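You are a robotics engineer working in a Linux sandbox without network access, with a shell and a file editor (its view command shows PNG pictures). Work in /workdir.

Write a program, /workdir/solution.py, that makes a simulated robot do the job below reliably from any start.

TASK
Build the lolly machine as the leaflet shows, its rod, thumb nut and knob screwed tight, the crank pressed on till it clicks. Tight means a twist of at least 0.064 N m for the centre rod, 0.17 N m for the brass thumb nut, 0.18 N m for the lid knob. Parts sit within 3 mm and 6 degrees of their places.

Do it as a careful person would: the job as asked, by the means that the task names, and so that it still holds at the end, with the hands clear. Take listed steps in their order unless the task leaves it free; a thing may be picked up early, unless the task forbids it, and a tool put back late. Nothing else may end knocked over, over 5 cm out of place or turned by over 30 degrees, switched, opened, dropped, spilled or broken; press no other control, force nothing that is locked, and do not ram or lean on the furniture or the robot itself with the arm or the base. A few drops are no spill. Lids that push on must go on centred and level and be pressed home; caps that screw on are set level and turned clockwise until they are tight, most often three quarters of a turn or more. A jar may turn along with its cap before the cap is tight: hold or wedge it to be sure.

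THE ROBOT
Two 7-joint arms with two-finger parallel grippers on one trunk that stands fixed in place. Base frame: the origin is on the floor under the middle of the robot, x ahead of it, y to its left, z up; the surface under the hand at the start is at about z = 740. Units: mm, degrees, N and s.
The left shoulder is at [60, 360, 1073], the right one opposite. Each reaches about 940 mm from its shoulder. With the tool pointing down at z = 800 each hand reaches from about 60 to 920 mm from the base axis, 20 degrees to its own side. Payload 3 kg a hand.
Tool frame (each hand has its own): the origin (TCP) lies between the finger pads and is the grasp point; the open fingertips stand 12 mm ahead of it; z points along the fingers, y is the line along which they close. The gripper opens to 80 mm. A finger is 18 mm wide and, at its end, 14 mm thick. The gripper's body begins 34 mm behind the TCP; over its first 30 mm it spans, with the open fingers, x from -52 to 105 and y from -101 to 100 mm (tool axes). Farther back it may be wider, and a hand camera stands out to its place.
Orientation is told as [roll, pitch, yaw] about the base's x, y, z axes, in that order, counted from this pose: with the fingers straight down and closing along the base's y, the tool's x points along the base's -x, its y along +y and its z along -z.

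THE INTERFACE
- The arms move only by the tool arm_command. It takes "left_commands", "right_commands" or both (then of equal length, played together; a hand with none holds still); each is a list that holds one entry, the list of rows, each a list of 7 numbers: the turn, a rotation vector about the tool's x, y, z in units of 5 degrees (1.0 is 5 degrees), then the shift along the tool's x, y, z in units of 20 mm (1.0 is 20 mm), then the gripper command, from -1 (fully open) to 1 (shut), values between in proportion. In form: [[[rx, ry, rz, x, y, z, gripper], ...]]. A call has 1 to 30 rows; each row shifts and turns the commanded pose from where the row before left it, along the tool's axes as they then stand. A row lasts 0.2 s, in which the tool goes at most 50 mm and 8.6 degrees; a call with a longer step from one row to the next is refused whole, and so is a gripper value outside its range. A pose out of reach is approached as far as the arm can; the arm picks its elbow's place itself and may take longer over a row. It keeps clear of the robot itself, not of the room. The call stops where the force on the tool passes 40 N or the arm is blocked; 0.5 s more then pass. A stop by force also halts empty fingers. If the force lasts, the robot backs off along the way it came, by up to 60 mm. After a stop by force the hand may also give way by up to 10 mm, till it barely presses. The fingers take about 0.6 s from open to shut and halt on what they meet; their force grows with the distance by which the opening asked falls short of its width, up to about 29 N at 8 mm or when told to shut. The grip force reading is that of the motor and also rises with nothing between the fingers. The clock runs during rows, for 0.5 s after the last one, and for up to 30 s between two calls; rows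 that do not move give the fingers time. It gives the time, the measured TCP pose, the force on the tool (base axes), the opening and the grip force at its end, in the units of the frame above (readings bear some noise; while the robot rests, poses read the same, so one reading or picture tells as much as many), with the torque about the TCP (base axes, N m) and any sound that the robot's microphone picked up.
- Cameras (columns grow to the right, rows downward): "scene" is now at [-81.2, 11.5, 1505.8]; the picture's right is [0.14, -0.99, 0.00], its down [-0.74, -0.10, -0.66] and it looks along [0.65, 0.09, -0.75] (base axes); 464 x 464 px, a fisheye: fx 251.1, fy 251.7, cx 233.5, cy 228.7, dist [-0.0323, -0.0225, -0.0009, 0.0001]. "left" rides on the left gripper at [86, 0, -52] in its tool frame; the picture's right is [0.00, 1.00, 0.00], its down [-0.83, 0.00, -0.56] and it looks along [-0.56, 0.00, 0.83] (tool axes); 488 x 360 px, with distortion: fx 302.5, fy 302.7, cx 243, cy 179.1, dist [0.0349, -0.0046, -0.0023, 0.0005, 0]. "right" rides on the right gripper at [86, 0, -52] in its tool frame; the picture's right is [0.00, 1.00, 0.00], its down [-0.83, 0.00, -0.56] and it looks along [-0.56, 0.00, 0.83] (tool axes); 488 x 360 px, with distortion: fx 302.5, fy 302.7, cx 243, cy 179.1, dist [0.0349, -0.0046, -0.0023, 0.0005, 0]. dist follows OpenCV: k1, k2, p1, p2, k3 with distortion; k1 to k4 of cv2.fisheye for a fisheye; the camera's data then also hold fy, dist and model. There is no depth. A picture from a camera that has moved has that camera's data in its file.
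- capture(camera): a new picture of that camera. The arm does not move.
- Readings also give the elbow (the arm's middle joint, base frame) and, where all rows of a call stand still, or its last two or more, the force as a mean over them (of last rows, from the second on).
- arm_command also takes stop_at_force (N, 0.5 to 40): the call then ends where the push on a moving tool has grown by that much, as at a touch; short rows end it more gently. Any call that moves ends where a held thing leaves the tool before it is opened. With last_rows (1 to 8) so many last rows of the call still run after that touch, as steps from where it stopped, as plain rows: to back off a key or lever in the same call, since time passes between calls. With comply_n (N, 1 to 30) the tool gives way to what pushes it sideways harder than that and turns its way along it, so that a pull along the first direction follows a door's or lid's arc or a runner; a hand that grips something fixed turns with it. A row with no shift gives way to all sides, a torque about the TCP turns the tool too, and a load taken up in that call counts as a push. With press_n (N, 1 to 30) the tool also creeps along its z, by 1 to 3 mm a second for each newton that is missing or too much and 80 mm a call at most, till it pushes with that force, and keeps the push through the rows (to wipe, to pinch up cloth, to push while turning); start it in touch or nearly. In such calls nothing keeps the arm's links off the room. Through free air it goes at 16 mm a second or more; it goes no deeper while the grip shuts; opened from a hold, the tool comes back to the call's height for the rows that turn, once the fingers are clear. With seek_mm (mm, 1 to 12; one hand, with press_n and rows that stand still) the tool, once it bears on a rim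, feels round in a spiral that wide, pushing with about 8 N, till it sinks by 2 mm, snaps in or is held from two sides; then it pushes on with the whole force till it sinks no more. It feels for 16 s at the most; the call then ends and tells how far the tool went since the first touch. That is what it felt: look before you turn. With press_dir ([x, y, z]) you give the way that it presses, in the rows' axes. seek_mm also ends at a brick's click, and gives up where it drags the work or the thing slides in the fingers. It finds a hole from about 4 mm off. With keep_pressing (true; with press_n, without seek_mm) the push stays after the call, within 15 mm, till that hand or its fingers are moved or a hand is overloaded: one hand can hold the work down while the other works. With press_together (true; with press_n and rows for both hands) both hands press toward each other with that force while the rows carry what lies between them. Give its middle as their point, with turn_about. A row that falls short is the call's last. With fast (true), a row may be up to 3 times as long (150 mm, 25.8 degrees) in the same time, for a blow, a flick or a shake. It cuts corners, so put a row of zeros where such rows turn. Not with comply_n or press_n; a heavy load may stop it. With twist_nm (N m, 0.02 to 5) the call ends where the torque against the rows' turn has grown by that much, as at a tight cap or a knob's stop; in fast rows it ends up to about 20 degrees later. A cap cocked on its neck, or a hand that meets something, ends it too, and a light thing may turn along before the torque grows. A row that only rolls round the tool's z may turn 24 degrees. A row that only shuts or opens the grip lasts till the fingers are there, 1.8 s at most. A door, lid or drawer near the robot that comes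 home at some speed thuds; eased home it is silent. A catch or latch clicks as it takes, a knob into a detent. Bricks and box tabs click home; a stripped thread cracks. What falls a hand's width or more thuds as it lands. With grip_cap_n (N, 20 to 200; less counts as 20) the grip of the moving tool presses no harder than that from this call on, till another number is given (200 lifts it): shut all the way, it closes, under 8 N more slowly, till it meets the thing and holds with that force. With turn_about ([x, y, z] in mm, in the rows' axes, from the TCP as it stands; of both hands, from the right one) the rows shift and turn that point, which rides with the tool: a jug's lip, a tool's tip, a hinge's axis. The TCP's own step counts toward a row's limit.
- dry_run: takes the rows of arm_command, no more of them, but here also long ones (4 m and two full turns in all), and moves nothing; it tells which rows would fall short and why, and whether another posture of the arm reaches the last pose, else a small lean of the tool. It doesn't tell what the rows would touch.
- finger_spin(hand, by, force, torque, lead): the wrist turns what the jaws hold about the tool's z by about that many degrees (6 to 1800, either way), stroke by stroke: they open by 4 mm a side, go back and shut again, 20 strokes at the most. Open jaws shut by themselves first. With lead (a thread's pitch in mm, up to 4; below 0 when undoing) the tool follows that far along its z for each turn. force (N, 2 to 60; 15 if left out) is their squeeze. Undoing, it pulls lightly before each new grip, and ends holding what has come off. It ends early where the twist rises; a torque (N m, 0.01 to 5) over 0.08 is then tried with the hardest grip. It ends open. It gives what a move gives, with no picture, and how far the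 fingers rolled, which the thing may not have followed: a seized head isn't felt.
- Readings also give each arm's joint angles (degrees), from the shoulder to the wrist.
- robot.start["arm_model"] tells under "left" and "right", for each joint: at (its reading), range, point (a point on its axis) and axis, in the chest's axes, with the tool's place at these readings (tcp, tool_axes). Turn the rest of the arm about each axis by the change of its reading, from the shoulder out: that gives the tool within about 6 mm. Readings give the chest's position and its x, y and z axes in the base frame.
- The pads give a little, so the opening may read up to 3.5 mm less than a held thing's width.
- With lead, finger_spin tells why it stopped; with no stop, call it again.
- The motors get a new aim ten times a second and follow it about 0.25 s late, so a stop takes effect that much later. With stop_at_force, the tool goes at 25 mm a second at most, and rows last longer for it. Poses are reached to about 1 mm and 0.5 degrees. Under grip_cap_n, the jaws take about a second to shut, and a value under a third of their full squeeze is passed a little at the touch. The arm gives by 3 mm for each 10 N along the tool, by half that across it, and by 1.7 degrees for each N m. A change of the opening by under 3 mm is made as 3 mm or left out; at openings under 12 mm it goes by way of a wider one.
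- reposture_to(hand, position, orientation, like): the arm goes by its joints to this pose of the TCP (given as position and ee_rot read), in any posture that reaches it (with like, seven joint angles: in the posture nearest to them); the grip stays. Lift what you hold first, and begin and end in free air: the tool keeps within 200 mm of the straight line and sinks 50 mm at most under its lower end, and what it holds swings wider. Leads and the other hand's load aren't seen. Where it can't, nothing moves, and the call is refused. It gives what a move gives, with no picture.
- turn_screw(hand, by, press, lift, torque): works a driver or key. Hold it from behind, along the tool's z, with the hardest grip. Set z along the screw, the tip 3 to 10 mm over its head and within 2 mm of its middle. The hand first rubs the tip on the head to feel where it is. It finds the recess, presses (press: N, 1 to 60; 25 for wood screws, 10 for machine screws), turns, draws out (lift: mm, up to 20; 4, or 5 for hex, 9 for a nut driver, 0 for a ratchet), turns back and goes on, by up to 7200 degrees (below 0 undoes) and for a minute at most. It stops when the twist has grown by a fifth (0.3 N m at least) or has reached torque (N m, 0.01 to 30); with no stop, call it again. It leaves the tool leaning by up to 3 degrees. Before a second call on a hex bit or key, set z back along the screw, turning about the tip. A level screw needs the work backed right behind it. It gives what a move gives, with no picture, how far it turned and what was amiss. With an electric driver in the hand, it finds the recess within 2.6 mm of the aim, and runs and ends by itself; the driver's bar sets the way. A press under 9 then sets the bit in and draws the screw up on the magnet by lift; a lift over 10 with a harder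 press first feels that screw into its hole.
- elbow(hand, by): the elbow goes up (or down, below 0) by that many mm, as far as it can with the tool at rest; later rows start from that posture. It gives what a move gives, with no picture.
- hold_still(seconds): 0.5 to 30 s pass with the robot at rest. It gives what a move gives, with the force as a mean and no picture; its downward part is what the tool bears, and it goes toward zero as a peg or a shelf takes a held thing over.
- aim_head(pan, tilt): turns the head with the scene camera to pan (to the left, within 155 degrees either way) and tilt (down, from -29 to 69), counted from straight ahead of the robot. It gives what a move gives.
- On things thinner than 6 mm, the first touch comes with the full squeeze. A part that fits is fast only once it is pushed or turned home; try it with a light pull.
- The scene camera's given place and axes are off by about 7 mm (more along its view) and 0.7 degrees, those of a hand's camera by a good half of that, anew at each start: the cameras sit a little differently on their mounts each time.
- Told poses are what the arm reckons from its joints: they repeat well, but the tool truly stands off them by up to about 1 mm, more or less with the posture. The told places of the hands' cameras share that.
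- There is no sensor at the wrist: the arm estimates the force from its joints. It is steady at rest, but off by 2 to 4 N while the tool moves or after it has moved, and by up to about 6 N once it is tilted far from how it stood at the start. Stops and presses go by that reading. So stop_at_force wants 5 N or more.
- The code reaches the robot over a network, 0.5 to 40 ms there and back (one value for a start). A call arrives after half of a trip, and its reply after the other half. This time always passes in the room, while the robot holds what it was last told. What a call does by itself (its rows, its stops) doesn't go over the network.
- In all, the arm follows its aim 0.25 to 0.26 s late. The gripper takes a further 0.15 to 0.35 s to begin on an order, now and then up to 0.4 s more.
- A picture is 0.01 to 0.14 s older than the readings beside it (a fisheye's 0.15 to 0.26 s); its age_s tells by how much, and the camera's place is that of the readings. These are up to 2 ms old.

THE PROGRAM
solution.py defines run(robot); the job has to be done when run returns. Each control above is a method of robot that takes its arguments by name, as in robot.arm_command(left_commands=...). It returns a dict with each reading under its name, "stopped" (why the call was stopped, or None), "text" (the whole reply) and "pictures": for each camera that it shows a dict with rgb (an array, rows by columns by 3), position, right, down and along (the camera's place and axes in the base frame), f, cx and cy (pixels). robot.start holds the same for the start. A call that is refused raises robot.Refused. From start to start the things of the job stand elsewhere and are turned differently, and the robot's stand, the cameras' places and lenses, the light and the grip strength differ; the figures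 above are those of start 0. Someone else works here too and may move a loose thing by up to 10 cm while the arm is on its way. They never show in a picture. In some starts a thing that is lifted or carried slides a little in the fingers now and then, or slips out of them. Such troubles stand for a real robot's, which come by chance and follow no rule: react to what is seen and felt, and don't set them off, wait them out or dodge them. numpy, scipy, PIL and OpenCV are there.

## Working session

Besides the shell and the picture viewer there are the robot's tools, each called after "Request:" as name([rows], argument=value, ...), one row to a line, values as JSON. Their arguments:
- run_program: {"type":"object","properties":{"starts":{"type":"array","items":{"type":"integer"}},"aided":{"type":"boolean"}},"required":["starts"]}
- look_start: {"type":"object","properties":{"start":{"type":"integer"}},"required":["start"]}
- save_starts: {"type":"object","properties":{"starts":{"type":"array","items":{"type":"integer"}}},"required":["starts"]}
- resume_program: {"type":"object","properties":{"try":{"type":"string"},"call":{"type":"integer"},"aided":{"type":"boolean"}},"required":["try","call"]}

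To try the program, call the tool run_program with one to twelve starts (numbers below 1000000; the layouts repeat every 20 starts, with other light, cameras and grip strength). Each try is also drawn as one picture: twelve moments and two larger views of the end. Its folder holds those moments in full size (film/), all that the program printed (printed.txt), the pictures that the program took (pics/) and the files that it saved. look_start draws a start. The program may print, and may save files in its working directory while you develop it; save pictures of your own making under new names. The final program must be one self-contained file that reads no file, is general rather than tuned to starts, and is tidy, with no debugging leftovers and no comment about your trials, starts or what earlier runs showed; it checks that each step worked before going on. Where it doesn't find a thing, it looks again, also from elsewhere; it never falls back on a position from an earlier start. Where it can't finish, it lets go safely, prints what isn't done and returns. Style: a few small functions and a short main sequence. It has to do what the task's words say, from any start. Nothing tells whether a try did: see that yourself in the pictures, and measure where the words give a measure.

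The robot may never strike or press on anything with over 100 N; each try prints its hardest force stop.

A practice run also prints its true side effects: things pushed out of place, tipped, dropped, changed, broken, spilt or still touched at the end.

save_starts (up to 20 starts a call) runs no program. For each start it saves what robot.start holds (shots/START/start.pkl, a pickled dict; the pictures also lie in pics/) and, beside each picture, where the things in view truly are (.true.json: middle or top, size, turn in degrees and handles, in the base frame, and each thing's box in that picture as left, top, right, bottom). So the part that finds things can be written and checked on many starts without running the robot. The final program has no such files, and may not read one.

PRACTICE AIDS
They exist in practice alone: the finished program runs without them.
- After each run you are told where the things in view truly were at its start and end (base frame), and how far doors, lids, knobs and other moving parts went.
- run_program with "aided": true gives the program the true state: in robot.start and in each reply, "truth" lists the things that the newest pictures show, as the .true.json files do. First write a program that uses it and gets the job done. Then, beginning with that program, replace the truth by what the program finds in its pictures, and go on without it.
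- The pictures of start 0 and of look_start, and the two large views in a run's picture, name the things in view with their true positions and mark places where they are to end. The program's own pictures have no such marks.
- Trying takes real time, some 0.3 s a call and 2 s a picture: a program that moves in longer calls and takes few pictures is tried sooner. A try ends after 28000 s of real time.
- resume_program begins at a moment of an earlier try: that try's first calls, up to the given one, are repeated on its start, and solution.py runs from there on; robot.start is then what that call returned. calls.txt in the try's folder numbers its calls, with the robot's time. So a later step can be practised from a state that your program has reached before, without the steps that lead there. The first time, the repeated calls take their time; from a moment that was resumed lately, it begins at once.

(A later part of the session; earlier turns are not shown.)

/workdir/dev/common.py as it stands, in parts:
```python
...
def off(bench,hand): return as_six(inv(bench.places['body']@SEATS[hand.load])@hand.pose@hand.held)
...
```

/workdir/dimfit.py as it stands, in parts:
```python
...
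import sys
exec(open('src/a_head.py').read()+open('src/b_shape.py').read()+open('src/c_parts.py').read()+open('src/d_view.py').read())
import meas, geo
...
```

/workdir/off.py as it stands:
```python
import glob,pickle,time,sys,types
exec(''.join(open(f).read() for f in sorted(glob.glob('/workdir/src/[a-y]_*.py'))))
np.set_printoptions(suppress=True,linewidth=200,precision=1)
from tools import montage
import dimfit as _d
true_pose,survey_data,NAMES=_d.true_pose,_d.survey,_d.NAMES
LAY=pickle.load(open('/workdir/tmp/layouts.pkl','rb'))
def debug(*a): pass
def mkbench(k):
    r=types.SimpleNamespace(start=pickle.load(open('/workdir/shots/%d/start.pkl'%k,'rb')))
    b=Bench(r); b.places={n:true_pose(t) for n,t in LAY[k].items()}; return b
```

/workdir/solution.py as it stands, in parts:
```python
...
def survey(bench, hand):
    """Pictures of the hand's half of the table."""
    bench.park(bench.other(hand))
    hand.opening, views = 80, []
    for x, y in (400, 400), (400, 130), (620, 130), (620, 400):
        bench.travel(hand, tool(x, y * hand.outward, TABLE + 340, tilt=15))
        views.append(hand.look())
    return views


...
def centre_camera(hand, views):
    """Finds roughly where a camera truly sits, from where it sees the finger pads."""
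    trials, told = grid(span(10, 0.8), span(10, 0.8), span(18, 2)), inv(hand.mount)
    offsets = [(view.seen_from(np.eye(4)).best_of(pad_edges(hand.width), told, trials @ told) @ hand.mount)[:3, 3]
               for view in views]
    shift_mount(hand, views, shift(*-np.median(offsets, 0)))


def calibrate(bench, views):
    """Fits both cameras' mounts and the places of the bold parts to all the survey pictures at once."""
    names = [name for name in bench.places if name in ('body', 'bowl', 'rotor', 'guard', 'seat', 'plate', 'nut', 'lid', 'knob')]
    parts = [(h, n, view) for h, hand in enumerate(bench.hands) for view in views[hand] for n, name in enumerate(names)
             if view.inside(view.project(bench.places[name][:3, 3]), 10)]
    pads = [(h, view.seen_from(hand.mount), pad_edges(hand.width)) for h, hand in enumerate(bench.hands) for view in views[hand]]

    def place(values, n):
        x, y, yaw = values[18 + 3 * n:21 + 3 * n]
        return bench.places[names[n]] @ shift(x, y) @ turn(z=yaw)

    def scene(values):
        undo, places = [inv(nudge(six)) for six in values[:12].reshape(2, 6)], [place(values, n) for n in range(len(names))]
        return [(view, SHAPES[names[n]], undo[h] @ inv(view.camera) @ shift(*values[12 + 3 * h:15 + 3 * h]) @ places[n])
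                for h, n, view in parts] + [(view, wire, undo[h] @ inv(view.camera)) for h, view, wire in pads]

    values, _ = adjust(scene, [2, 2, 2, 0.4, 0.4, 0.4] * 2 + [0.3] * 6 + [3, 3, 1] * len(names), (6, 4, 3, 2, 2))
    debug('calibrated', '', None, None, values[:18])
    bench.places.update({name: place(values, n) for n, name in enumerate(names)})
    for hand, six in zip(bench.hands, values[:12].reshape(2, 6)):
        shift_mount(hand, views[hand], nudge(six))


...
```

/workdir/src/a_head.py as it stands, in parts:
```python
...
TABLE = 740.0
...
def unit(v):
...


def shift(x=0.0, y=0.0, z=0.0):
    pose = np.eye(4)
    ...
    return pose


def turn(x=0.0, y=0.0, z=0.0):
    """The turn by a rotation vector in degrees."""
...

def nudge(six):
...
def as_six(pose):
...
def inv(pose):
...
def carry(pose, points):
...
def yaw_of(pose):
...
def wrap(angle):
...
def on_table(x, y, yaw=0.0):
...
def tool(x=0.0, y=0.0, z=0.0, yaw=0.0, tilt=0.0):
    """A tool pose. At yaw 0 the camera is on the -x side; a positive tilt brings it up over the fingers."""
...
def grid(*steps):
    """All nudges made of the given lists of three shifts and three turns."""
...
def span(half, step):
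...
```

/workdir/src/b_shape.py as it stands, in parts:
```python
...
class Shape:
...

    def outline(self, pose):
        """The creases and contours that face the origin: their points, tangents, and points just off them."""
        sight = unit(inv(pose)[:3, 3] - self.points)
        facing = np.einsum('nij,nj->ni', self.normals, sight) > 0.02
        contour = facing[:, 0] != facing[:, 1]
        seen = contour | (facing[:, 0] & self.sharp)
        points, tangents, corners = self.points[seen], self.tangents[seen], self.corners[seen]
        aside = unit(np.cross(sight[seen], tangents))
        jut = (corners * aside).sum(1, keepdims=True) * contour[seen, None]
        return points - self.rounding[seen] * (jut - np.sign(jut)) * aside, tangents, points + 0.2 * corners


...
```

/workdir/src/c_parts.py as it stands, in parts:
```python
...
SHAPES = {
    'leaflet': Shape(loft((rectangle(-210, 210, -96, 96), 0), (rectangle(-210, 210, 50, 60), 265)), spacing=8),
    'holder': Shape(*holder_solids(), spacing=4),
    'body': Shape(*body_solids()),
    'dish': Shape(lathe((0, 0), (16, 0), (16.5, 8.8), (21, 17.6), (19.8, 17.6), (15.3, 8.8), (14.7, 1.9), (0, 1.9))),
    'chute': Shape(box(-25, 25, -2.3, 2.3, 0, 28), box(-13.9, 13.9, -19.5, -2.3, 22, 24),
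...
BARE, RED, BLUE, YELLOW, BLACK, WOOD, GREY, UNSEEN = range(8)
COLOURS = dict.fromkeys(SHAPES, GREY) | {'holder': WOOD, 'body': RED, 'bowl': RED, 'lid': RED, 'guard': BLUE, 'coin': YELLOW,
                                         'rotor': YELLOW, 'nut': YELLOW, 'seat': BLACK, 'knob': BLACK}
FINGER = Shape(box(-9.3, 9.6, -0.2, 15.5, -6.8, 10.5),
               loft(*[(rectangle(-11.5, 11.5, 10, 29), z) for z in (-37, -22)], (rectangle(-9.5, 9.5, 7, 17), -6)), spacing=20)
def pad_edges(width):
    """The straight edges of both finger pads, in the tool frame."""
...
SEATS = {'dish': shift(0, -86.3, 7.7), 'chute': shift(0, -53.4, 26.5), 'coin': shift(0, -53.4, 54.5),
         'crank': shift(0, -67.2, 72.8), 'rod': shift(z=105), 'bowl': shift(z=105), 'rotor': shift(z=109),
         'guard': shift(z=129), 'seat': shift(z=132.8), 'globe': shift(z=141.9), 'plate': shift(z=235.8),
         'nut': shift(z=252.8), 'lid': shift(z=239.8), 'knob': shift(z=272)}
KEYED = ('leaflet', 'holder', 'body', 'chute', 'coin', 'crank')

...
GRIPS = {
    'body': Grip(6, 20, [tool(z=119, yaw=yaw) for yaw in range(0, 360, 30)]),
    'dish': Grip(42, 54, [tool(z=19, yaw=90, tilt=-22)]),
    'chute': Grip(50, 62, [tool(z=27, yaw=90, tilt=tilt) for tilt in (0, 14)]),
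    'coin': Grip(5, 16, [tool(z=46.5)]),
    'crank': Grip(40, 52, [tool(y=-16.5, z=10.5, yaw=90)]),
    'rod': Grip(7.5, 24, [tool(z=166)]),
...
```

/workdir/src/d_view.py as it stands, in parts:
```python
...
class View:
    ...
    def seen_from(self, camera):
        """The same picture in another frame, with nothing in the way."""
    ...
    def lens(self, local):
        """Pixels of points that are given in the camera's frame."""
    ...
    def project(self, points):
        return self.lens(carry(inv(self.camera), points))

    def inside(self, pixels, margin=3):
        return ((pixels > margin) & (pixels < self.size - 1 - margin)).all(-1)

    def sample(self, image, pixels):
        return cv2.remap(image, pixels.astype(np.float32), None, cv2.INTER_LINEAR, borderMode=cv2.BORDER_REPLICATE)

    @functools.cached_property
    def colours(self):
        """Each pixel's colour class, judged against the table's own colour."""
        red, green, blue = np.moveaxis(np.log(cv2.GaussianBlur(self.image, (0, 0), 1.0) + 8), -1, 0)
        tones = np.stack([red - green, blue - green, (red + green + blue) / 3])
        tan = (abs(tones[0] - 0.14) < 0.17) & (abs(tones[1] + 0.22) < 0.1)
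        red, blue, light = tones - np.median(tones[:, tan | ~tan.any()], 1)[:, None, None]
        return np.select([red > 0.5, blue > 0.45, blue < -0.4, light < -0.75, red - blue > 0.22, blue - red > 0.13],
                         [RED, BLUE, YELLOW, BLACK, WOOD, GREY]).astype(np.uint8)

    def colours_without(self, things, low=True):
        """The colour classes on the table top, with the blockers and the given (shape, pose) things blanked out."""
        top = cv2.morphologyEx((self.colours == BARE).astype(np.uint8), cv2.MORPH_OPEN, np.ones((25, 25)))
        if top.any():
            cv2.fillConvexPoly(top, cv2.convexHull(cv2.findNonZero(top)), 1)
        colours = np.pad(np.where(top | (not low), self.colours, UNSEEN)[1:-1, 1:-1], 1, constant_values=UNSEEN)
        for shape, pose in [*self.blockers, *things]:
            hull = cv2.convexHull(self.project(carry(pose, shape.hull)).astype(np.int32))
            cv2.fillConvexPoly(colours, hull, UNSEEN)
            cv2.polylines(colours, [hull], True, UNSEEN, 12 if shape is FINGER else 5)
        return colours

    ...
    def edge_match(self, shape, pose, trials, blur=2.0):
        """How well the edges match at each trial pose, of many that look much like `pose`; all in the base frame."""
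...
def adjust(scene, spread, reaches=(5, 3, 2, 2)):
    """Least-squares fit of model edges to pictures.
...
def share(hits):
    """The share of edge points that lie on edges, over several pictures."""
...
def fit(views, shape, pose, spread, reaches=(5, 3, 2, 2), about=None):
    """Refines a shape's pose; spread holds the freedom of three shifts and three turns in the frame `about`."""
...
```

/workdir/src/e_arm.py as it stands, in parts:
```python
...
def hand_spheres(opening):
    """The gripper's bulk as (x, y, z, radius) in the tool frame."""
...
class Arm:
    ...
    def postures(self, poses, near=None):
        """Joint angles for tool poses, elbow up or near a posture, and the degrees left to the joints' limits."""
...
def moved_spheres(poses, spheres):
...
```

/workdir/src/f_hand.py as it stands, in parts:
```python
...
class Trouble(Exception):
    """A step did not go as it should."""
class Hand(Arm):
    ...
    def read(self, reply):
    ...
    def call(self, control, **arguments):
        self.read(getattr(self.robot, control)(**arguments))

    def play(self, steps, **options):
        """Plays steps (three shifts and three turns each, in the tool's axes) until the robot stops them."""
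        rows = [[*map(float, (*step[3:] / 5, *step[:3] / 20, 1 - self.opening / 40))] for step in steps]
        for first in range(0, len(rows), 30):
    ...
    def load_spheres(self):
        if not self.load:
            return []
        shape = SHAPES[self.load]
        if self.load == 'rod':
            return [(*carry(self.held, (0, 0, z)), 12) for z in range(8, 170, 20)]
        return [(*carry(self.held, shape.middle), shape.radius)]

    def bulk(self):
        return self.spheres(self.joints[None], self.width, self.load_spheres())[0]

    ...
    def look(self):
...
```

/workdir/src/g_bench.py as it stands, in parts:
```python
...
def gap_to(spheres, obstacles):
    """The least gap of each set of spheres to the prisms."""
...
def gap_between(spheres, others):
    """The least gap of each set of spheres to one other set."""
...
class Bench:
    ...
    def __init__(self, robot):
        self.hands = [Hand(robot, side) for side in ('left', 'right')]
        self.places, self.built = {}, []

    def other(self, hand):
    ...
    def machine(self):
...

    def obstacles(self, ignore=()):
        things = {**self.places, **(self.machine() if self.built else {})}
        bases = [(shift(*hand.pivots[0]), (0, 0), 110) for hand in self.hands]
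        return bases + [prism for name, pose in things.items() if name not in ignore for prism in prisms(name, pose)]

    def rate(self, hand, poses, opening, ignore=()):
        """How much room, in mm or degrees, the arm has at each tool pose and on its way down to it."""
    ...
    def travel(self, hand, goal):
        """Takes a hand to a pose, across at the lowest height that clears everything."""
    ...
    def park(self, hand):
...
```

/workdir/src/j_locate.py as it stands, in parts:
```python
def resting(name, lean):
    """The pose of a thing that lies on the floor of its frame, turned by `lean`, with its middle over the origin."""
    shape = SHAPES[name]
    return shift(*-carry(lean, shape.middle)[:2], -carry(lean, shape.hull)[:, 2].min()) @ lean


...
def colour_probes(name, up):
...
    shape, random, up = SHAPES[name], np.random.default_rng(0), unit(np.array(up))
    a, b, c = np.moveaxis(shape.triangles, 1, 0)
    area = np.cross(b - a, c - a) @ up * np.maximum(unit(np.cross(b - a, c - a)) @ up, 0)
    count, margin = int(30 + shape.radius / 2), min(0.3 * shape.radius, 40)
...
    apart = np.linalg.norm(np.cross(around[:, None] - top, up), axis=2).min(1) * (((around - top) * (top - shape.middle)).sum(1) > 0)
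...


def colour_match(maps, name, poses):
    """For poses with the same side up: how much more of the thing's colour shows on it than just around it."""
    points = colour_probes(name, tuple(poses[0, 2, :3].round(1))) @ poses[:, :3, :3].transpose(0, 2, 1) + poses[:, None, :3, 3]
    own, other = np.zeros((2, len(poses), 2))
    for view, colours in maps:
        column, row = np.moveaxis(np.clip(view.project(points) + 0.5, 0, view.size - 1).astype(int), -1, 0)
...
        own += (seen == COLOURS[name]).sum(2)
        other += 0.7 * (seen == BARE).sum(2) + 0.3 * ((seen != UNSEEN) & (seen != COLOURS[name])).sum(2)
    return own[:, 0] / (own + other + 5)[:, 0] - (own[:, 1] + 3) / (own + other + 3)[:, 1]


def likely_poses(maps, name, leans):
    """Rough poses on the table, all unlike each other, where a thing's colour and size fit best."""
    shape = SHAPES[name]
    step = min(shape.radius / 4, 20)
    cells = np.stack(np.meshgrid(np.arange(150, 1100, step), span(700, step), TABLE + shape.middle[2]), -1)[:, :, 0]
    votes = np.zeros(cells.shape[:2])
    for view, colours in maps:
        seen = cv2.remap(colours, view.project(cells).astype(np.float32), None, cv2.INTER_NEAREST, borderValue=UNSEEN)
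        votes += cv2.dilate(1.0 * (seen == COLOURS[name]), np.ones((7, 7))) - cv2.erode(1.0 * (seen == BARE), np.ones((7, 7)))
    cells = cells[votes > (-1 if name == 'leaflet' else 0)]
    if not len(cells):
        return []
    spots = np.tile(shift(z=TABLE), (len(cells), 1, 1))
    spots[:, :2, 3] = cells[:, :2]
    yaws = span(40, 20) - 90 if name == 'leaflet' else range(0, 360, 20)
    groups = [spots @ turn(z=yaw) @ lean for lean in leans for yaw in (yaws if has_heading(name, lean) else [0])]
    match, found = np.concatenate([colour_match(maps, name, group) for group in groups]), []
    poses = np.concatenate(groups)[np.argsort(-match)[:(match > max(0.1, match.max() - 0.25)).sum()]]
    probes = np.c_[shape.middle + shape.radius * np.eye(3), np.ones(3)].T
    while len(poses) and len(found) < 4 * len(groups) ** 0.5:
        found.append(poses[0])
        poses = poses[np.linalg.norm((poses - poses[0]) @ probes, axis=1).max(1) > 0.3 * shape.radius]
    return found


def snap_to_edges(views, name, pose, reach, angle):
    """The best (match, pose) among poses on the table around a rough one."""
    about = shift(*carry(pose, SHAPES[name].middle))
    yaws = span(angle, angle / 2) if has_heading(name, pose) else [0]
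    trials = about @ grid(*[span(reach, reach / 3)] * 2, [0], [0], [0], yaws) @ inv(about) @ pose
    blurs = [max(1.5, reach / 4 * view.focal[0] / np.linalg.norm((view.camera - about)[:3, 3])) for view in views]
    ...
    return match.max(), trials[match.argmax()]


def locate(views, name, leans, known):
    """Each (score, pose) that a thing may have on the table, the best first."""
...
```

```bash
cd /workdir
./lg 024 170 | tail -42; ./lg 026 170 | tail -32; ./lg 029 150 | grep -v '>' | head -48
```

```text
[173 195s] 0 [-0.68 -9.02 -0.12 -0.31 -0.1  -0.23] [-0.42 -0.84 -1.8 ]
[174 196s] 1 [-0.35 -7.08 -0.52 -0.31 -0.1  -0.23] [-0.07 -1.41 -1.8 ]
[175 197s] 2 [-0.13 -5.17 -0.65 -0.41 -0.1  -0.23] [-0.33 -1.84 -2.3 ]
[176 198s] 3 [ 0.02 -2.42  0.38 -0.31 -0.1  -0.23] [ 0.15 -0.49 -2.2 ]
[177 199s] 4 [-0.04 -0.94 -0.35 -0.41  0.   -0.23] [ 0.12 -0.19 -2.9 ]
[178 200s] 5 [ 0.3  -0.34 -0.61 -0.61  0.   -0.23] [-0.27 -3.54 -2.3 ]
[179 200s] 6 [ 0.23  0.42 -0.57 -0.81  0.   -0.23] [-0.13 -7.24 -2.5 ]
[180 201s] 7 [ 0.36  1.41 -0.5  -0.91  0.   -0.33] [-0.22 -9.56 -2.3 ]
[181 202s] 8 [ 0.82  2.96 -0.5  -0.91  0.   -0.33] [ -1.07 -12.25  -1.1 ]
[182 203s] 9 [ 1.28  4.61 -0.6  -0.91  0.1  -0.42] [ -2.23 -14.87   0.  ]
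[183 204s]    > arm_command heard: snap
[183 204s] 10 [ 1.18  6.18 -0.43 -1.01  0.   -0.53] [ -2.36 -16.69   1.  ]
[185 205s] snap  d001
[185 205s] TRUTH body [  1.49 -23.41  57.96] yaw -0.69 tilt 0 [  0. 117.] @ 185
[185 205s] TRUTH coin [  1.75 -58.54  76.96] yaw -0.69 tilt 90 [ 54. 100.] @ 185
[185 205s] TRUTH crank [  1.15 -73.66  71.96] yaw -0.69 tilt 90 [64. 80.] @ 185
[186 206s] relax [ 0.7   3.59 -0.14 -0.71  0.   -0.43] [-1.03 -5.12 -3.3 ]
[188 207s] snap  d002
[188 207s] TRUTH body [  1.68 -25.4   57.96] yaw -0.69 tilt 0 [  0. 117.] @ 188
[188 207s] TRUTH coin [  0.94 -60.62  76.96] yaw -0.69 tilt 90 [ 54. 100.] @ 188
[188 207s] TRUTH crank [  0.34 -75.74  71.96] yaw -0.69 tilt 90 [64. 80.] @ 188
[192 210s] machine  d003 [ 1.83 -0.47  0.06 -0.91] [0.57 0.62 0.26 0.44 0.36]
[192 210s] TRUTH body [ -0.53 -27.02  57.9 ] yaw 0.22 tilt 0 [  0. 117.] @ 192
[192 210s] TRUTH crank [ -0.08 -77.27  70.9 ] yaw 0.22 tilt 92 [62. 79.] @ 192
[193 211s] SAVED crank
[194 213s] plan rod  right 31.93
[195 214s]    > arm_command left hand out of reach, approached as far as the arm can: row 5 (row 5: the arm would meet the other arm; short by 35.0 mm and 0.0 degrees)
[227 283s]    > finger_spin fingers rolled: 360.0 | strokes: 3
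[227 283s] [ 0.72  0.31  6.3   0.05 -0.09 44.49] [-0.2  0.3  2.2] [ 0.14 -0.03 -0.03] 14.3 [35.5 31.  -8.5 82.8  4.9 66.5 77.4]
[229 284s] snap  d001
[229 284s] TRUTH rod [  0.14   0.56 201.9 ] yaw -150.31 tilt 0 [110. 294.] @ 229
[229 284s] TRUTH body [ -0.17 -26.61  57.9 ] yaw -0.31 tilt 0 [  0. 117.] @ 229
[230 310s]    > finger_spin fingers rolled: 360.0 | strokes: 3
[230 310s] [ 1.11  1.94  5.41  0.4  -0.39 44.29] [-1.5  1.2  1.3] [ 0.02 -0.31  0.12] 14.3 [33.2 30.7 -5.5 83.3  2.9 65.8 78.7]
[232 311s] snap  d002
[232 311s] TRUTH rod [  0.14   0.56 200.9 ] yaw -150.31 tilt 0 [109. 293.] @ 232
[232 311s] TRUTH body [ -0.17 -26.61  57.9 ] yaw -0.31 tilt 0 [  0. 117.] @ 232
[233 338s]    > finger_spin fingers rolled: 360.0 | strokes: 3
[233 338s] [ 2.31  1.93  4.61  0.19 -0.7  44.08] [-0.6  1.   0.9] [-0.03 -0.21  0.05] 14.3 [32.1 30.9 -4.1 82.9  1.8 66.2 79.5]
[235 339s] snap  d003
[235 339s] TRUTH rod [  0.14   0.56 199.9 ] yaw -151.31 tilt 0 [108. 292.] @ 235
[235 339s] TRUTH body [ -0.17 -26.61  57.9 ] yaw -0.31 tilt 0 [  0. 117.] @ 235
[236 367s]    > finger_spin fingers rolled: 360.0 | strokes: 3
[236 367s] [ 1.64  2.56  3.71  0.3  -0.43 43.89] [0.1 0.5 0.9] [ 0.   -0.09 -0.18] 14.3 [31.4 30.9 -3.2 83.2  1.6 65.8 79.8]
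[238 367s] snap  d004
[238 367s] TRUTH rod [  0.14   0.56 198.9 ] yaw -151.31 tilt 0 [107. 291.] @ 238
[238 367s] TRUTH body [ -0.17 -26.61  57.9 ] yaw -0.31 tilt 0 [  0. 117.] @ 238
[239 395s]    > finger_spin fingers rolled: 360.0 | strokes: 3
[239 395s] [ 1.21  0.38  2.8  -0.1  -0.26 43.79] [-0.7  0.8  2.2] [-0.02 -0.23 -0.01] 14.3 [31.  31.1 -2.8 82.9  1.5 66.2 79.9]
[241 396s] snap  d005
[241 396s] TRUTH rod [  1.13   0.66 197.9 ] yaw -151.31 tilt 0 [106. 290.] @ 241
[241 396s] TRUTH body [  0.83 -26.51  57.9 ] yaw -0.31 tilt 0 [  0. 117.] @ 241
[242 430s]    > finger_spin fingers rolled: 317.0 | strokes: 4 | stopped: the twist at the wrist rose to the torque asked for
[242 430s] [  1.23   0.66   1.9   -0.15  -0.02 110.19] [-0.6  1.5  0. ] [0.12 0.03 0.05] 14.3 [22.9 31.4  7.6 82.6 -4.3 66.5 16.6]
[244 431s] snap  d006
[244 431s] TRUTH rod [  1.13   0.66 196.9 ] yaw -144.31 tilt 0 [105. 289.] @ 244
[244 431s] TRUTH body [  0.83 -26.51  57.9 ] yaw -0.31 tilt 0 [  0. 117.] @ 244
[245 432s] SAVED rod2
[291 0s] plan rotor  left 53.2
[296 504s] measure rotor d001 [ 0.52 -0.59  0.03  0.    0.   -0.  ] 0.88
[302 510s] gripped rotor  21.1 [-2.9  0.8  0.5]
[308 522s] load rotor d002 [ 0.49 -0.08 -0.01  0.08  0.48  0.07] 0.62
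[308 522s] machine  d003 [-0.91 -1.53  0.   -1.11] [0.66 0.   0.   0.   0.   0.42 0.12]
[312 525s] TRUTH rotor [  1.18  -0.05 309.9 ] yaw -163.09 tilt 1 [300. 321.] @ 312
[313 528s] down 130 [ -0.13   0.27 130.23  -0.     0.09 -43.65] [ 1.1  0.8 -0.1]
[314 531s] down 75 [ -0.     0.08  73.83  -0.     0.09 -43.75] [ 1.7 -0.2  0.2]
[316 532s] load rotor d004 [ 0.5  -0.06 -0.   -0.24 -0.95 -0.17] 0.6
[316 532s] TRUTH rotor [  0.18  -0.17 192.9 ] yaw -163.09 tilt 1 [182. 203.] @ 316
[317 536s] down 50 [  0.82   0.37  54.06   0.27  -0.63 -43.71] [ 1.3 -0.2  1.3]
[319 536s] load rotor d005 [ 0.35  0.01 -0.    0.07 -0.91  0.08] 0.57
[319 536s] TRUTH rotor [  0.18  -0.17 171.9 ] yaw -163.09 tilt 0 [162. 182.] @ 319
[323 540s] machine  d006 [ 0.24  1.    0.01 -0.19] [0.6  0.13 0.02 0.43 0.56 0.62 0.49 0.65]
[323 540s] TRUTH body [  1.18 -27.22  57.89] yaw 1.1 tilt 0 [  0. 117.] @ 323
[323 540s] TRUTH rotor [  0.82  -0.05 118.89] yaw -163.9 tilt 0 [109. 129.] @ 323
[324 542s] SAVED rotor
[324 542s] plan guard  right 39.97
[330 556s] measure guard d007 [-0.05 -0.47  0.01  0.    0.   -0.  ] 0.73
[336 562s] gripped guard  21.2 [-1.8  0.5  0.1]
[341 568s] load guard d008 [ 0.67  0.2  -0.    0.22 -0.98  0.34] 0.57
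[341 568s] machine  d009 [ 0.81 -0.75  0.    0.82] [0.71 0.   0.   0.   0.   0.24 0.51 0.08]
[345 572s] TRUTH guard [  1.12  -0.19 308.89] yaw 60.29 tilt 1 [300. 318.] @ 345
[346 575s] down 110 [  -0.17   -0.28  110.75   -0.01    0.06 -120.95] [-1.2 -0.5  2.2]
[347 578s] down 50 [   0.11   -0.05   49.85   -0.01    0.06 -120.95] [-2.1 -1.8  0.9]
[349 579s] load guard d010 [-0.02  0.09 -0.01  0.21  0.42  0.31] 0.56
[349 579s] TRUTH guard [  0.12  -0.3  187.89] yaw 60.29 tilt 1 [178. 197.] @ 349
[353 583s] machine  d011 [0.12 0.14 0.01 0.32] [0.49 0.56 0.23 0.45 0.56 0.53 0.69 0.06 0.48]
[353 583s] TRUTH body [ -0.28 -26.61  57.87] yaw -0.04 tilt 0 [  0. 117.] @ 353
[353 583s] TRUTH guard [  0.    -0.43 136.87] yaw 59.96 tilt 0 [129. 146.] @ 353
[354 584s] SAVED guard
[354 584s] plan seat  right 50.16
[358 590s] measure seat d012 [ 0.29 -0.28  0.01  0.    0.    0.  ] 0.45
[364 596s] gripped seat  2.0 [-1.9  1.3  2.3]
[369 604s] load seat d013 [ 0.56 -0.01  0.01 -0.59  0.94  1.09] 0.55
[369 604s] machine  d014 [0.34 0.22 0.01 0.17] [0.49 0.   0.   0.   0.   0.54 0.36 0.44 0.67]
[373 607s] TRUTH seat [ -0.33  -0.65 310.87] yaw -168.21 tilt 1 [302. 320.] @ 373
[375 614s] down 10 [  -0.29    0.57   11.01   -0.47    0.28 -136.6 ] [-0.6  1.3  0.7]
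[377 615s] load seat d015 [ 0.02  0.    0.   -0.42 -0.84  0.14] 0.38
[377 615s] TRUTH seat [  0.56   0.44 150.87] yaw -168.21 tilt 1 [142. 159.] @ 377
[378 617s] down -3 [   0.12    0.46    0.48   -0.08   -0.44 -137.01] [-0.7  0.4  2.2]
[380 618s] load seat d016 [0.04 0.04 0.   0.21 0.11 0.34] 0.4
[380 618s] TRUTH seat [  0.56   0.44 140.87] yaw -168.21 tilt 0 [133. 149.] @ 380
[384 623s] machine  d017 [ 0.33 -0.05 -0.   -0.34] [0.53 0.42 0.   0.39 0.35 0.54 0.05 0.5  0.62 0.35]
[384 623s] TRUTH body [ -0.86 -26.78  57.87] yaw 0.13 tilt 0 [  0. 117.] @ 384
[384 623s] TRUTH seat [  0.23   0.49 140.87] yaw -167.87 tilt 0 [133. 149.] @ 384
[385 624s] SAVED seat
[385 624s] plan globe  right 53.99
```

```bash
cd /workdir && cat tmp/p1.py tmp/p2.py; sed -n 173,195p runs/024_start22/calls.txt | cut -c1-200; ./lg 031 330 | grep -i -E "spin|seek|sought|sank" 
```

```text
from off import *
b=mkbench(0); b.places={}
h=b.hands[0]; yaws=np.arange(-210,-20,15)
print('yaw    ',' '.join('%4d'%y for y in yaws))
for x,y in [(450,0),(550,0),(674,-20),(550,150),(550,-150)]:
    r=[]
    for a in yaws:
        b.places['body']=B=on_table(x,y,a); r.append(plan_brace(b,h,B@SEATS['crank']@GRIPS['crank'].poses[0])[0])
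    print(x,'%4d'%y,' '.join('%4d'%v for v in r))
from off import *
for k in range(20):
    b=mkbench(k); t0=time.time(); out=[]
    for n in SEATS:
        r=plan(b,n); out.append('%s %s%3d'%(n[:3],r[1].side[0],r[0])); b.places.pop(n); b.built.append(n)
    print('%2d'%k,' '.join(out),round(time.time()-t0,1))
173 194.8 s arm_command
174 195.8 s arm_command
175 196.7 s arm_command
176 197.7 s arm_command
177 198.6 s arm_command
178 199.5 s arm_command
179 200.5 s arm_command
180 201.4 s arm_command
181 202.3 s arm_command
182 203.3 s arm_command
183 204.2 s arm_command
184 204.9 s arm_command
185 205.0 s capture
186 206.1 s arm_command
187 206.9 s arm_command
188 206.9 s capture
189 208.0 s arm_command
190 209.4 s arm_command
191 210.1 s arm_command
192 210.2 s capture
193 211.2 s hold_still
194 212.6 s arm_command
195 214.3 s arm_command
[469 733s]    > arm_command the left tool went since the first touch: [0.1, 0.5, -27.3] | stopped in row 3 (left hand): it sank and bears again, or is held from two sides; the commanded pose is now the measured one
[469 733s] sought [ -1.3   -0.     7.66  -0.11   0.16 -13.48] [0.1 1.5 0.7]
[476 800s]    > finger_spin fingers rolled: 1030.0 | strokes: 7
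[479 861s]    > finger_spin fingers rolled: 900.0 | strokes: 6
[482 897s]    > finger_spin fingers rolled: 223.0 | strokes: 4 | stopped: the twist at the wrist rose to the torque asked for
[541 1037s]    > finger_spin fingers rolled: 930.0 | strokes: 6
[544 1072s]    > finger_spin fingers rolled: 174.0 | strokes: 4 | stopped: the twist at the wrist rose to the torque asked for
```

```bash
cd /workdir && mkdir -p old && cp -r src old/src1 && git init -q 2>/dev/null; rm -f src/h_skills.py src/i_find.py src/j_locate.py && python3 - <<'EOF'
p='src/d_view.py'; s=open(p).read()
s=s.replace('''            hull = cv2.convexHull(self.project(carry(pose, shape.hull)).astype(np.int32))
            cv2.fillConvexPoly(colours, hull, UNSEEN)
            cv2.polylines(colours, [hull], True, UNSEEN, 12 if shape is FINGER else 5)
''','''            local = carry(inv(self.camera) @ pose, np.r_[shape.hull, shape.points])
            if (local[:, 2] > 20).any():
                hull = cv2.convexHull(self.lens(local[local[:, 2] > 20]).astype(np.int32))
                cv2.fillConvexPoly(colours, hull, UNSEEN)
                cv2.polylines(colours, [hull], True, UNSEEN, 12 if shape is FINGER else 5)
''')
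open(p,'w').write(s)

p='src/c_parts.py'; s=open(p).read()
s=s.replace("KEYED = (","SLOTS = {'coin': shift(10, 2.2, 7.6) @ turn(x=2), 'rod': shift(95, 0, 6)}\nKEYED = (")
s=s.replace("[tool(y=-16.5, z=10.5, yaw=90)]","[tool(y=-16.5, z=9.5, yaw=90)]")
open(p,'w').write(s)

p='src/f_hand.py'; s=open(p).read()
s=s.replace('''        self.read(getattr(self.robot, control)(**arguments))
''','''        self.read(getattr(self.robot, control)(**arguments))
        if self.load and (self.width < 1 or 'left the tool' in self.text):
            name, self.load = self.load, None
            raise Trouble(f'the {name} slipped out of the fingers')
''')
a=s.index("        if not self.load:\n            return []"); b=s.index("    def bulk(")
s=s[:a]+'''        if not self.load:
            return []
        return [(*point, 4) for point in carry(self.held, SHAPES[self.load].spread_points)]

'''+s[b:]
open(p,'w').write(s)

p='src/b_shape.py'; s=open(p).read()
s=s.replace('''    def outline(self, pose):
        """The creases''','''    @functools.cached_property
    def spread_points(self):
        """A few points that cover the shape evenly."""
        chosen = self.points[:1]
        for _ in range(int(8 + self.radius / 3)):
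            chosen = np.r_[chosen, [self.points[np.linalg.norm(self.points[:, None] - chosen, axis=2).min(1).argmax()]]]
        return chosen

    def outline(self, pose):
        """The creases''',1)
open(p,'w').write(s)

p='src/g_bench.py'; s=open(p).read()
s=s.replace("        self.places, self.built = {}, []\n","        self.places, self.built, self.area = {}, [], None\n")
s=s.replace('''    def obstacles(self, ignore=()):
        things = {**self.places, **(self.machine() if self.built else {})}
''','''    def things(self, ignore=()):
        things = {**self.places, **(self.machine() if 'body' in self.places else {})}
        return {name: pose for name, pose in things.items() if name not in ignore}

    def shapes(self, ignore=()):
        return [(SHAPES[name], pose) for name, pose in self.things(ignore).items()]

    def obstacles(self, ignore=()):
''').replace("for name, pose in things.items() if name not in ignore for prism","for name, pose in self.things(ignore).items() for prism")
s=s.rstrip('\n')+'''

    def look_at(self, point, distance, yaws=range(0, 360, 30), tilt=0):
        """A picture of a point, from as near to the given distance as a free hand has room for."""
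        options = []
        for hand, extra in itertools.product([hand for hand in self.hands if not hand.load], (0, 40, 80, 160)):
            back = shift(*-carry(hand.mount, (0, 0, distance + extra)))
            poses = [tool(*point, yaw, tilt) @ back for yaw in yaws]
            for pose, room in zip(poses, self.rate(hand, poses, 80)):
                way = np.linalg.norm(as_six(inv(hand.pose) @ pose))
                options.append((min(room, 22) - extra / 20 - way / 200, hand, pose))
        _, hand, pose = max(options, key=lambda option: option[0])
        self.park(self.other(hand))
        hand.opening = 80
        self.travel(hand, pose)
        return hand.look()

    def free(self, name, poses):
        """The gap that a thing would have to the others at each pose; below 0 where it would leave the area in use."""
        spheres = moved_spheres(poses, np.pad(SHAPES[name].spread_points, ((0, 0), (0, 1))))
        outside = (spheres[..., :2] @ self.area[:, :2].T + self.area[:, 2]).max((1, 2))
        return np.where(outside > 5, -1, gap_to(spheres, self.obstacles([name])))


# ---------------------------------------------------------------- finding things

'''
open(p,'w').write(s)
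EOF
cat > src/h_locate.py <<'EOF'
def resting(name, lean):
    """The pose of a thing that lies on the floor of its frame, turned by `lean`, with its middle over the origin."""
    shape = SHAPES[name]
    return shift(*-carry(lean, shape.middle)[:2], -carry(lean, shape.hull)[:, 2].min()) @ lean


def upright(name):
    return resting(name, turn(x={'chute': 16, 'crank': 14}.get(name, 0)))


def has_heading(name, pose):
    return name in KEYED or abs(pose[2, 2]) < 0.99


def centre(name, pose):
    return carry(pose, SHAPES[name].middle)


@functools.cache
def colour_probes(name, up):
    """Points on the top of a thing that lies with the given side up, and as many just around it."""
    shape, random, up = SHAPES[name], np.random.default_rng(0), unit(np.array(up))
    a, b, c = np.moveaxis(shape.triangles, 1, 0)
    area = np.cross(b - a, c - a) @ up * np.maximum(unit(np.cross(b - a, c - a)) @ up, 0)
    count, margin = int(30 + shape.radius / 2), min(0.3 * shape.radius, 40)
    top = (random.dirichlet((1, 1, 1), (8 * count, 1)) @ random.choice(shape.triangles, 8 * count, p=area / area.sum()))[:, 0]
    around = top + margin * unit(np.cross(random.normal(size=top.shape), up))
    outward = ((around - top) * (top - shape.middle)).sum(1) > 0
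    apart = np.linalg.norm(np.cross(around[:, None] - top, up), axis=2).min(1) * outward
    return np.r_[top[:count], around[np.argsort(-apart)[:count]]]


def colour_match(maps, name, poses):
    """For poses with the same side up: how much more of the thing's colour shows on it than just around it."""
    probes = colour_probes(name, tuple(poses[0, 2, :3].round(1)))
    points = probes @ poses[:, :3, :3].transpose(0, 2, 1) + poses[:, None, :3, 3]
    own, other = np.zeros((2, len(poses), 2))
    for view, colours in maps:
        column, row = np.moveaxis(np.clip(view.project(points) + 0.5, 0, view.size - 1).astype(int), -1, 0)
        seen = colours[row, column].reshape(len(poses), 2, -1)
        own += (seen == COLOURS[name]).sum(2)
        other += 0.7 * (seen == BARE).sum(2) + 0.3 * ((seen != UNSEEN) & (seen != COLOURS[name])).sum(2)
    return own[:, 0] / (own + other + 5)[:, 0] - (own[:, 1] + 3) / (own + other + 3)[:, 1]


def likely_poses(maps, name, leans):
    """Rough poses on the table, all unlike each other, where a thing's colour and size fit best."""
    shape, kernel = SHAPES[name], np.ones((7, 7))
    step = min(shape.radius / 4, 20)
    cells = np.stack(np.meshgrid(np.arange(150, 1100, step), span(700, step), TABLE + centre(name, leans[0])[2]), -1)[:, :, 0]
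    votes = np.zeros(cells.shape[:2])
    for view, colours in maps:
        seen = cv2.remap(colours, view.project(cells).astype(np.float32), None, cv2.INTER_NEAREST, borderValue=UNSEEN)
        votes += cv2.dilate(1.0 * (seen == COLOURS[name]), kernel) - cv2.erode(1.0 * (seen == BARE), kernel)
    cells = cells[votes > (-1 if name == 'leaflet' else 0)]
    if not len(cells):
        return []
    spots = np.tile(shift(z=TABLE), (len(cells), 1, 1))
    spots[:, :2, 3] = cells[:, :2]
    yaws = span(40, 20) - 90 if name == 'leaflet' else range(0, 360, 20)
    groups = [spots @ turn(z=yaw) @ lean for lean in leans for yaw in (yaws if has_heading(name, lean) else [0])]
    match, found = np.concatenate([colour_match(maps, name, group) for group in groups]), []
    poses = np.concatenate(groups)[np.argsort(-match)[:(match > max(0.1, match.max() - 0.25)).sum()]]
    probes = np.c_[shape.middle + shape.radius * np.eye(3), np.ones(3)].T
    while len(poses) and len(found) < 4 * len(groups) ** 0.5:
        found.append(poses[0])
        poses = poses[np.linalg.norm((poses - poses[0]) @ probes, axis=1).max(1) > 0.3 * shape.radius]
    return found


def snap_to_edges(views, name, pose, scale):
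    """The best (match, pose) among poses on the table around a rough one."""
    about, reach = shift(*centre(name, pose)), scale * min(SHAPES[name].radius / 4, 20)
    yaws = scale * span(10, 5) if has_heading(name, pose) else [0]
    trials = about @ grid(*[span(reach, reach / 3)] * 2, [0], [0], [0], yaws) @ inv(about) @ pose
    blurs = [max(1.5, reach / 4 * view.focal[0] / np.linalg.norm((view.camera - about)[:3, 3])) for view in views]
    match = share([view.edge_match(SHAPES[name], pose, trials, blur) for view, blur in zip(views, blurs)])
    return match.max(), trials[match.argmax()]


def locate(bench, views, name, leans):
    """The best (score, pose) of a thing on the table; a score over 1 leaves no doubt."""
    others = bench.shapes([name, *(SLOTS if name == 'holder' else [])])
    maps = [(view, view.colours_without(others, name != 'leaflet')) for view in views]
    rough = [snap_to_edges(views, name, pose, 1) for pose in likely_poses(maps, name, leans)]
    rough.sort(key=lambda entry: -entry[0] - colour_match(maps, name, entry[1][None])[0])
    found = [(0, None)]
    for _, pose in rough[:4 + len(leans)]:
        for scale in 1, 1 / 3:
            pose = snap_to_edges(views, name, pose, scale)[1]
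        spread = (3, 3, 0.1, 0, 0, 4 * has_heading(name, pose))
        pose, edges = fit(views, SHAPES[name], pose, spread, (4, 3, 2, 2), shift(*centre(name, pose)))
        found.append((edges + colour_match(maps, name, pose[None])[0], pose))
    return max(found, key=lambda entry: entry[0])


EOF
cat > src/i_find.py <<'EOF'
def survey(bench, hand):
    """Pictures of the hand's half of the table."""
    bench.park(bench.other(hand))
    hand.opening, views = 80, []
    for x, y in (400, 400), (400, 130), (620, 130), (720, 265), (620, 400):
        bench.travel(hand, tool(x, y * hand.outward, TABLE + 340, tilt=15 * (x < 700)))
        views.append(hand.look())
    return views


def shift_mount(hand, views, change):
    hand.mount = hand.mount @ change
    for view in views:
        view.camera = view.camera @ change


def centre_camera(hand, views):
    """Finds roughly where a camera truly sits, from where it sees the finger pads."""
    trials, told = grid(span(10, 0.8), span(10, 0.8), span(18, 2)), inv(hand.mount)
    match = share([view.seen_from(np.eye(4)).edge_match(pad_edges(hand.width), told, trials @ told) for view in views])
    shift_mount(hand, views, inv(trials[match.argmax()]))


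def calibrate(bench, views):
    """Fits both cameras' mounts and the places of the bold parts to all the survey pictures at once."""
    names = [name for name in bench.places if COLOURS[name] not in (GREY, WOOD) and name not in SLOTS or name == 'plate']
    parts = [(h, n, view) for h, hand in enumerate(bench.hands) for view in views[hand] for n, name in enumerate(names)
             if view.inside(view.project(bench.places[name][:3, 3]), 10)]
    pads = [(h, view.seen_from(hand.mount), pad_edges(hand.width)) for h, hand in enumerate(bench.hands) for view in views[hand]]

    def place(values, n):
        x, y, yaw = values[18 + 3 * n:21 + 3 * n]
        return bench.places[names[n]] @ shift(x, y) @ turn(z=yaw)

    def scene(values):
        undo, places = [inv(nudge(six)) for six in values[:12].reshape(2, 6)], [place(values, n) for n in range(len(names))]
        return [(view, SHAPES[names[n]], undo[h] @ inv(view.camera) @ shift(*values[12 + 3 * h:15 + 3 * h]) @ places[n])
                for h, n, view in parts] + [(view, wire, undo[h] @ inv(view.camera)) for h, view, wire in pads]

    values, _ = adjust(scene, [2, 2, 2, 0.4, 0.4, 0.4] * 2 + [0.3] * 6 + [3, 3, 1] * len(names), (6, 4, 3, 2, 2))
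    debug('calibrated', '', None, None, values[:18])
    bench.places.update({name: place(values, n) for n, name in enumerate(names)})
    for hand, six in zip(bench.hands, values[:12].reshape(2, 6)):
        shift_mount(hand, views[hand], nudge(six))


def note(bench, name, pose):
    """Records where a thing is; what stands in the holder goes with it."""
    if name == 'holder':
        for part, slot in SLOTS.items():
            if 'holder' not in bench.places or in_holder(bench, part):
                bench.places[part] = pose @ slot
    bench.places[name] = pose


def in_holder(bench, name):
    return name in SLOTS and name in bench.places and np.allclose(bench.places[name], bench.places['holder'] @ SLOTS[name], atol=5)


def search(bench, name, near, leans):
    """Looks for a thing from above, first near a point and then all over, and makes sure of it from close by."""
    spots = [(x, y, TABLE) for x in (380, 560, 740) for y in (-420, -140, 140, 420)]
    for spot in [(*near[:2], TABLE), *sorted(spots, key=lambda spot: np.hypot(*(spot - near)[:2]))]:
        views = [bench.look_at(spot, 380, tilt=20)]
        score, pose = locate(bench, views, name, leans)
        debug('search', name, views[0], [(name, pose)] * (pose is not None), score)
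        if score > 0.55:
            distance = 130 + 2 * SHAPES[name].radius
            views += [bench.look_at(centre(name, pose), distance, span(60, 30) + side, 5) for side in (-75, 75)]
            score, pose = locate(bench, views, name, leans)
            for view in views[1:]: debug('closer', name, view, [(name, pose)] * (pose is not None), score)
            if score > 0.85:
                return note(bench, name, pose)
    raise Trouble(f'the {name} is nowhere to be seen')


def find_things(bench):
    views = {hand: survey(bench, hand) for hand in bench.hands[::-1]}
    for hand in views:
        centre_camera(hand, views[hand])
    doubts = {}
    for names in (('leaflet', 'body', 'rotor', 'guard', 'seat', 'plate', 'knob'),
                  ('holder', 'bowl', 'lid', 'globe', 'dish', 'chute', 'crank', 'nut')):
        for name in names:
            score, pose = locate(bench, sum(views.values(), []), name, [upright(name)])
            debug('found', name, None, [(name, pose)], score)
            if score > 0.55:
                note(bench, name, pose)
            if score < 1:
                doubts[name] = centre(name, pose) if score else np.array([560, 0, TABLE])
        calibrate(bench, views)
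    for name, near in doubts.items():
        search(bench, name, near, [upright(name)])
    corners = np.concatenate([carry(pose, shape.hull)[:, :2] for shape, pose in bench.shapes()])
    bench.area = ConvexHull(corners).equations


# ---------------------------------------------------------------- planning

EOF
cat > src/j_plan.py <<'EOF'
Plan = collections.namedtuple('Plan', 'room hand grip place goal')


def turns_of(name):
    """The turns about its own upright that leave a part looking the same."""
    return np.array([turn(z=yaw) for yaw in range(0, 360, 360 if name in KEYED else 15)])


def brace_poses():
    """Tool poses in the body's frame with the shut fingertips just behind it, opposite the crank shaft."""
    poses = []
    for roll, (yaw, tilt) in itertools.product(span(50, 12.5), [(-90, -12), (-90, -25), (-90, -38), (90, 50)]):
        pose = turn(y=roll) @ tool(yaw=yaw, tilt=tilt)
        poses.append(shift(0, 42, 76) @ pose @ shift(-8.7 * np.sign(tilt), 0, -12))
    return np.array(poses)


def plan_brace(bench, hand, pressing):
    """The room and the pose for the other hand to back the body while `hand` is at the pose `pressing`."""
    other, poses = bench.other(hand), bench.places['body'] @ brace_poses()
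    apart = gap_between(other.spheres(other.postures(poses)[0], 0), hand.spheres(hand.postures([pressing])[0], 40)[0])
    room = np.minimum(bench.rate(other, poses, 0, bench.machine()), apart)
    return room.max(), poses[room.argmax()]


def plan_carry(bench, name, goals):
    """The roomiest way to take a part and hold it at one of the goals."""
    options, grips, places = [], GRIPS[name], bench.places[name] @ turns_of(name)
    for hand, grip in itertools.product(bench.hands, grips.poses):
        take = bench.rate(hand, places @ grip, grips.opening, [name, 'holder' if in_holder(bench, name) else name])
        put = bench.rate(hand, goals @ grip, grips.opening, [name, *bench.machine()])
        room = min(take.max() + 10, put.max())
        if name == 'crank':
            room = min(room, plan_brace(bench, hand, goals[0] @ grip)[0])
        options.append(Plan(room, hand, grip, places[take.argmax()], goals[put.argmax()]))
    return max(options, key=lambda option: option.room)


def plan_fitting(bench, name):
    turns = grid([0], [0], [0], [0], [0], (0, -8, 8, -16, 16)) if name == 'dish' else turns_of(name)
    return plan_carry(bench, name, bench.places['body'] @ SEATS[name] @ turns)


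def rehearse(bench, site):
    """The room that is lacking, summed over all steps, if the machine is built at a site."""
    trial = copy.copy(bench)
    trial.places, trial.built = {**bench.places, 'body': site}, []
    rooms = [] if site is bench.places['body'] else [plan_carry(bench, 'body', site[None]).room]
    for name in SEATS:
        rooms.append(plan_fitting(trial, name).room)
        trial.built.append(name)
        del trial.places[name]
    debug('rehearse', '', None, None, site[:2, 3], yaw_of(site), np.array(rooms).round())
    return np.maximum(22 - np.array(rooms), 0).sum()


def choose_site(bench):
    """Where to build: where the body stands, if the arms can work there, or else on a free spot close by."""
    body = bench.places['body']
    sites = grid(np.arange(440, 700, 15), span(240, 15), [TABLE], [0], [0], np.arange(-180, 1, 15))
    gaps = bench.free('body', sites)
    sites, gaps = sites[gaps > 8], gaps[gaps > 8]
    fronts = [sites @ SEATS[name] @ GRIPS[name].poses[0] for name in ('dish', 'crank')]
    rooms = [gap_to(moved_spheres(poses, hand_spheres(54)), bench.obstacles(['body', 'dish'])) for poses in fronts]
    yaws = np.array([yaw_of(site) for site in sites])
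    way = np.linalg.norm((sites - body)[:, :2, 3], axis=1) / 40
    cost = way - np.minimum(gaps, 20) / 2 - np.minimum(np.min(rooms, 0), 22) + abs(abs(wrap(yaws + 90)) - 35) / 10
    tried = [(rehearse(bench, body) - 6, body)]
    while min(entry[0] for entry in tried) > 0 and len(tried) < 16 and np.isfinite(cost).any():
        best = cost.argmin()
        tried.append((rehearse(bench, sites[best]), sites[best]))
        cost[(np.linalg.norm((sites - sites[best])[:, :2, 3], axis=1) < 50) & (abs(yaws - yaws[best]) < 20)] = np.inf
    return min(tried, key=lambda entry: entry[0])[1]


# ---------------------------------------------------------------- handling parts

EOF
cat > tmp/p3.py <<'EOF'
from off import *
import off
from multiprocessing import Pool
def job(k):
    b=mkbench(k); t0=time.time(); L=[]
    if k==8: b.places['leaflet']=on_table(950,200,-90)
    off.debug=lambda *a: L.append(a[4:])
    b.area=ConvexHull(np.concatenate([carry(pose, shape.hull)[:, :2] for shape, pose in b.shapes()])).equations
    s=choose_site(b); B=b.places['body']
    r=[l for l in L if np.allclose(l[0],s[:2,3]) and abs(l[1]-yaw_of(s))<1][0]
    return '%2d %s %4.0f -> %s %4.0f gap %3.0f n=%d %s %.0fs'%(k,B[:2,3].round(),yaw_of(B),s[:2,3].round(),yaw_of(s),b.free('body',s[None])[0],len(L),r[2].astype(int),time.time()-t0)
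for l in Pool(2).map(job,range(20)): print(l)
EOF
export OMP_NUM_THREADS=1 OPENBLAS_NUM_THREADS=1; python3 - < tmp/p3.py
```

```text
 0 [499.  34.]  -58 -> [650. 105.]  -60 gap  21 n=16 [54 21 22 29 17 37 63 43 44 63 51 36 44 44 51] 16s
 1 [628.  -6.]  -88 -> [560.  75.]  -45 gap  18 n=16 [ 41  21  27  28  18  47  67  37  25  64  63   2  45 -17  44] 15s
 2 [674. -20.]  -94 -> [674. -20.]  -94 gap  31 n=16 [14 39 28 19 33 49 53 50 60 58 36 33 20 30] 16s
 3 [732. -67.]   53 -> [695. -60.]  -90 gap  27 n=16 [50 27 30 16  7 33 51 48 39 28 57 35 26 30 30] 16s
 4 [ 728. -257.] -101 -> [ 665. -195.]  -90 gap  20 n=16 [52 33 20 17  0 58 51 33 41 49 63 38 33 40 42] 15s
 5 [617.  -6.]  -43 -> [680.  15.] -105 gap  24 n=16 [49 27 16 29 22 30 62 35 56 58 55 33 24 26 18] 16s
 6 [688. -83.]  -99 -> [620.   0.]  -30 gap  32 n=16 [ 56  25  23  16 -15  46  50  55  33  41  62  47  38  46  37] 17s
 7 [532. -56.] -102 -> [545. -60.]  -30 gap  50 n=16 [54 22 35 22 36 56 64 33 63 30 64 39 42 46 23] 17s
 8 [496.  34.]   60 -> [560. -15.]  -90 gap  43 n=16 [50 21 25 28 24 62 49 63 56 53 64 21 38 22 36] 17s
 9 [577. -93.] -170 -> [635. -90.] -120 gap  71 n=16 [53 24 21 20 41 55 49 54 54 63 63 41 30 46 53] 17s
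10 [784.  88.]   84 -> [665. 165.] -150 gap  17 n=16 [31 23  9 20 29 18 49 54 32 38 42 45 55 36 53] 17s
11 [685. 340.]  151 -> [455. -15.] -150 gap  19 n=16 [ 45  12   2  29 -22  46  58  31  46  48  60  41   5  45  33] 17s
12 [610.  85.]  -96 -> [590.  90.]    0 gap  24 n=16 [53 11 41 15  4 36 46 28 65 62 62 34 38 13 42] 17s
13 [548. 159.]   -2 -> [560. 135.] -180 gap  47 n=16 [50 37 10 23 12 33 51  6 62 66 59 50 36 22 29] 16s
14 [ 491. -119.]  117 -> [ 491. -119.]  117 gap  44 n=16 [21 31 20 -1 40 65 36 59 43 64 31 -8 27 33] 16s
15 [ 538. -133.]  -86 -> [ 538. -133.]  -86 gap  52 n=16 [18 36 28 11 47 54 55 58 54 62  7 40 36 22] 17s
16 [ 609. -107.]   93 -> [665. -75.] -120 gap  21 n=16 [57 19 31 28 20 46 55 61 51 59 62 22 35 38 36] 16s
17 [677.  -6.] -161 -> [677.  -6.] -161 gap  72 n=1 [38 17 28 32 29 58 46 33 45 56 29 30 30 25] 1s
18 [616.  87.]  -90 -> [616.  87.]  -90 gap  37 n=16 [ 17  49  23 -14  28  65  48  50  37  54  57  30  46  57] 16s
19 [661. -50.]   85 -> [635.   0.]  -60 gap  18 n=16 [ 58  23 -11  21   2  42  65  32  62  55  60  17  17  45  39] 14s
```

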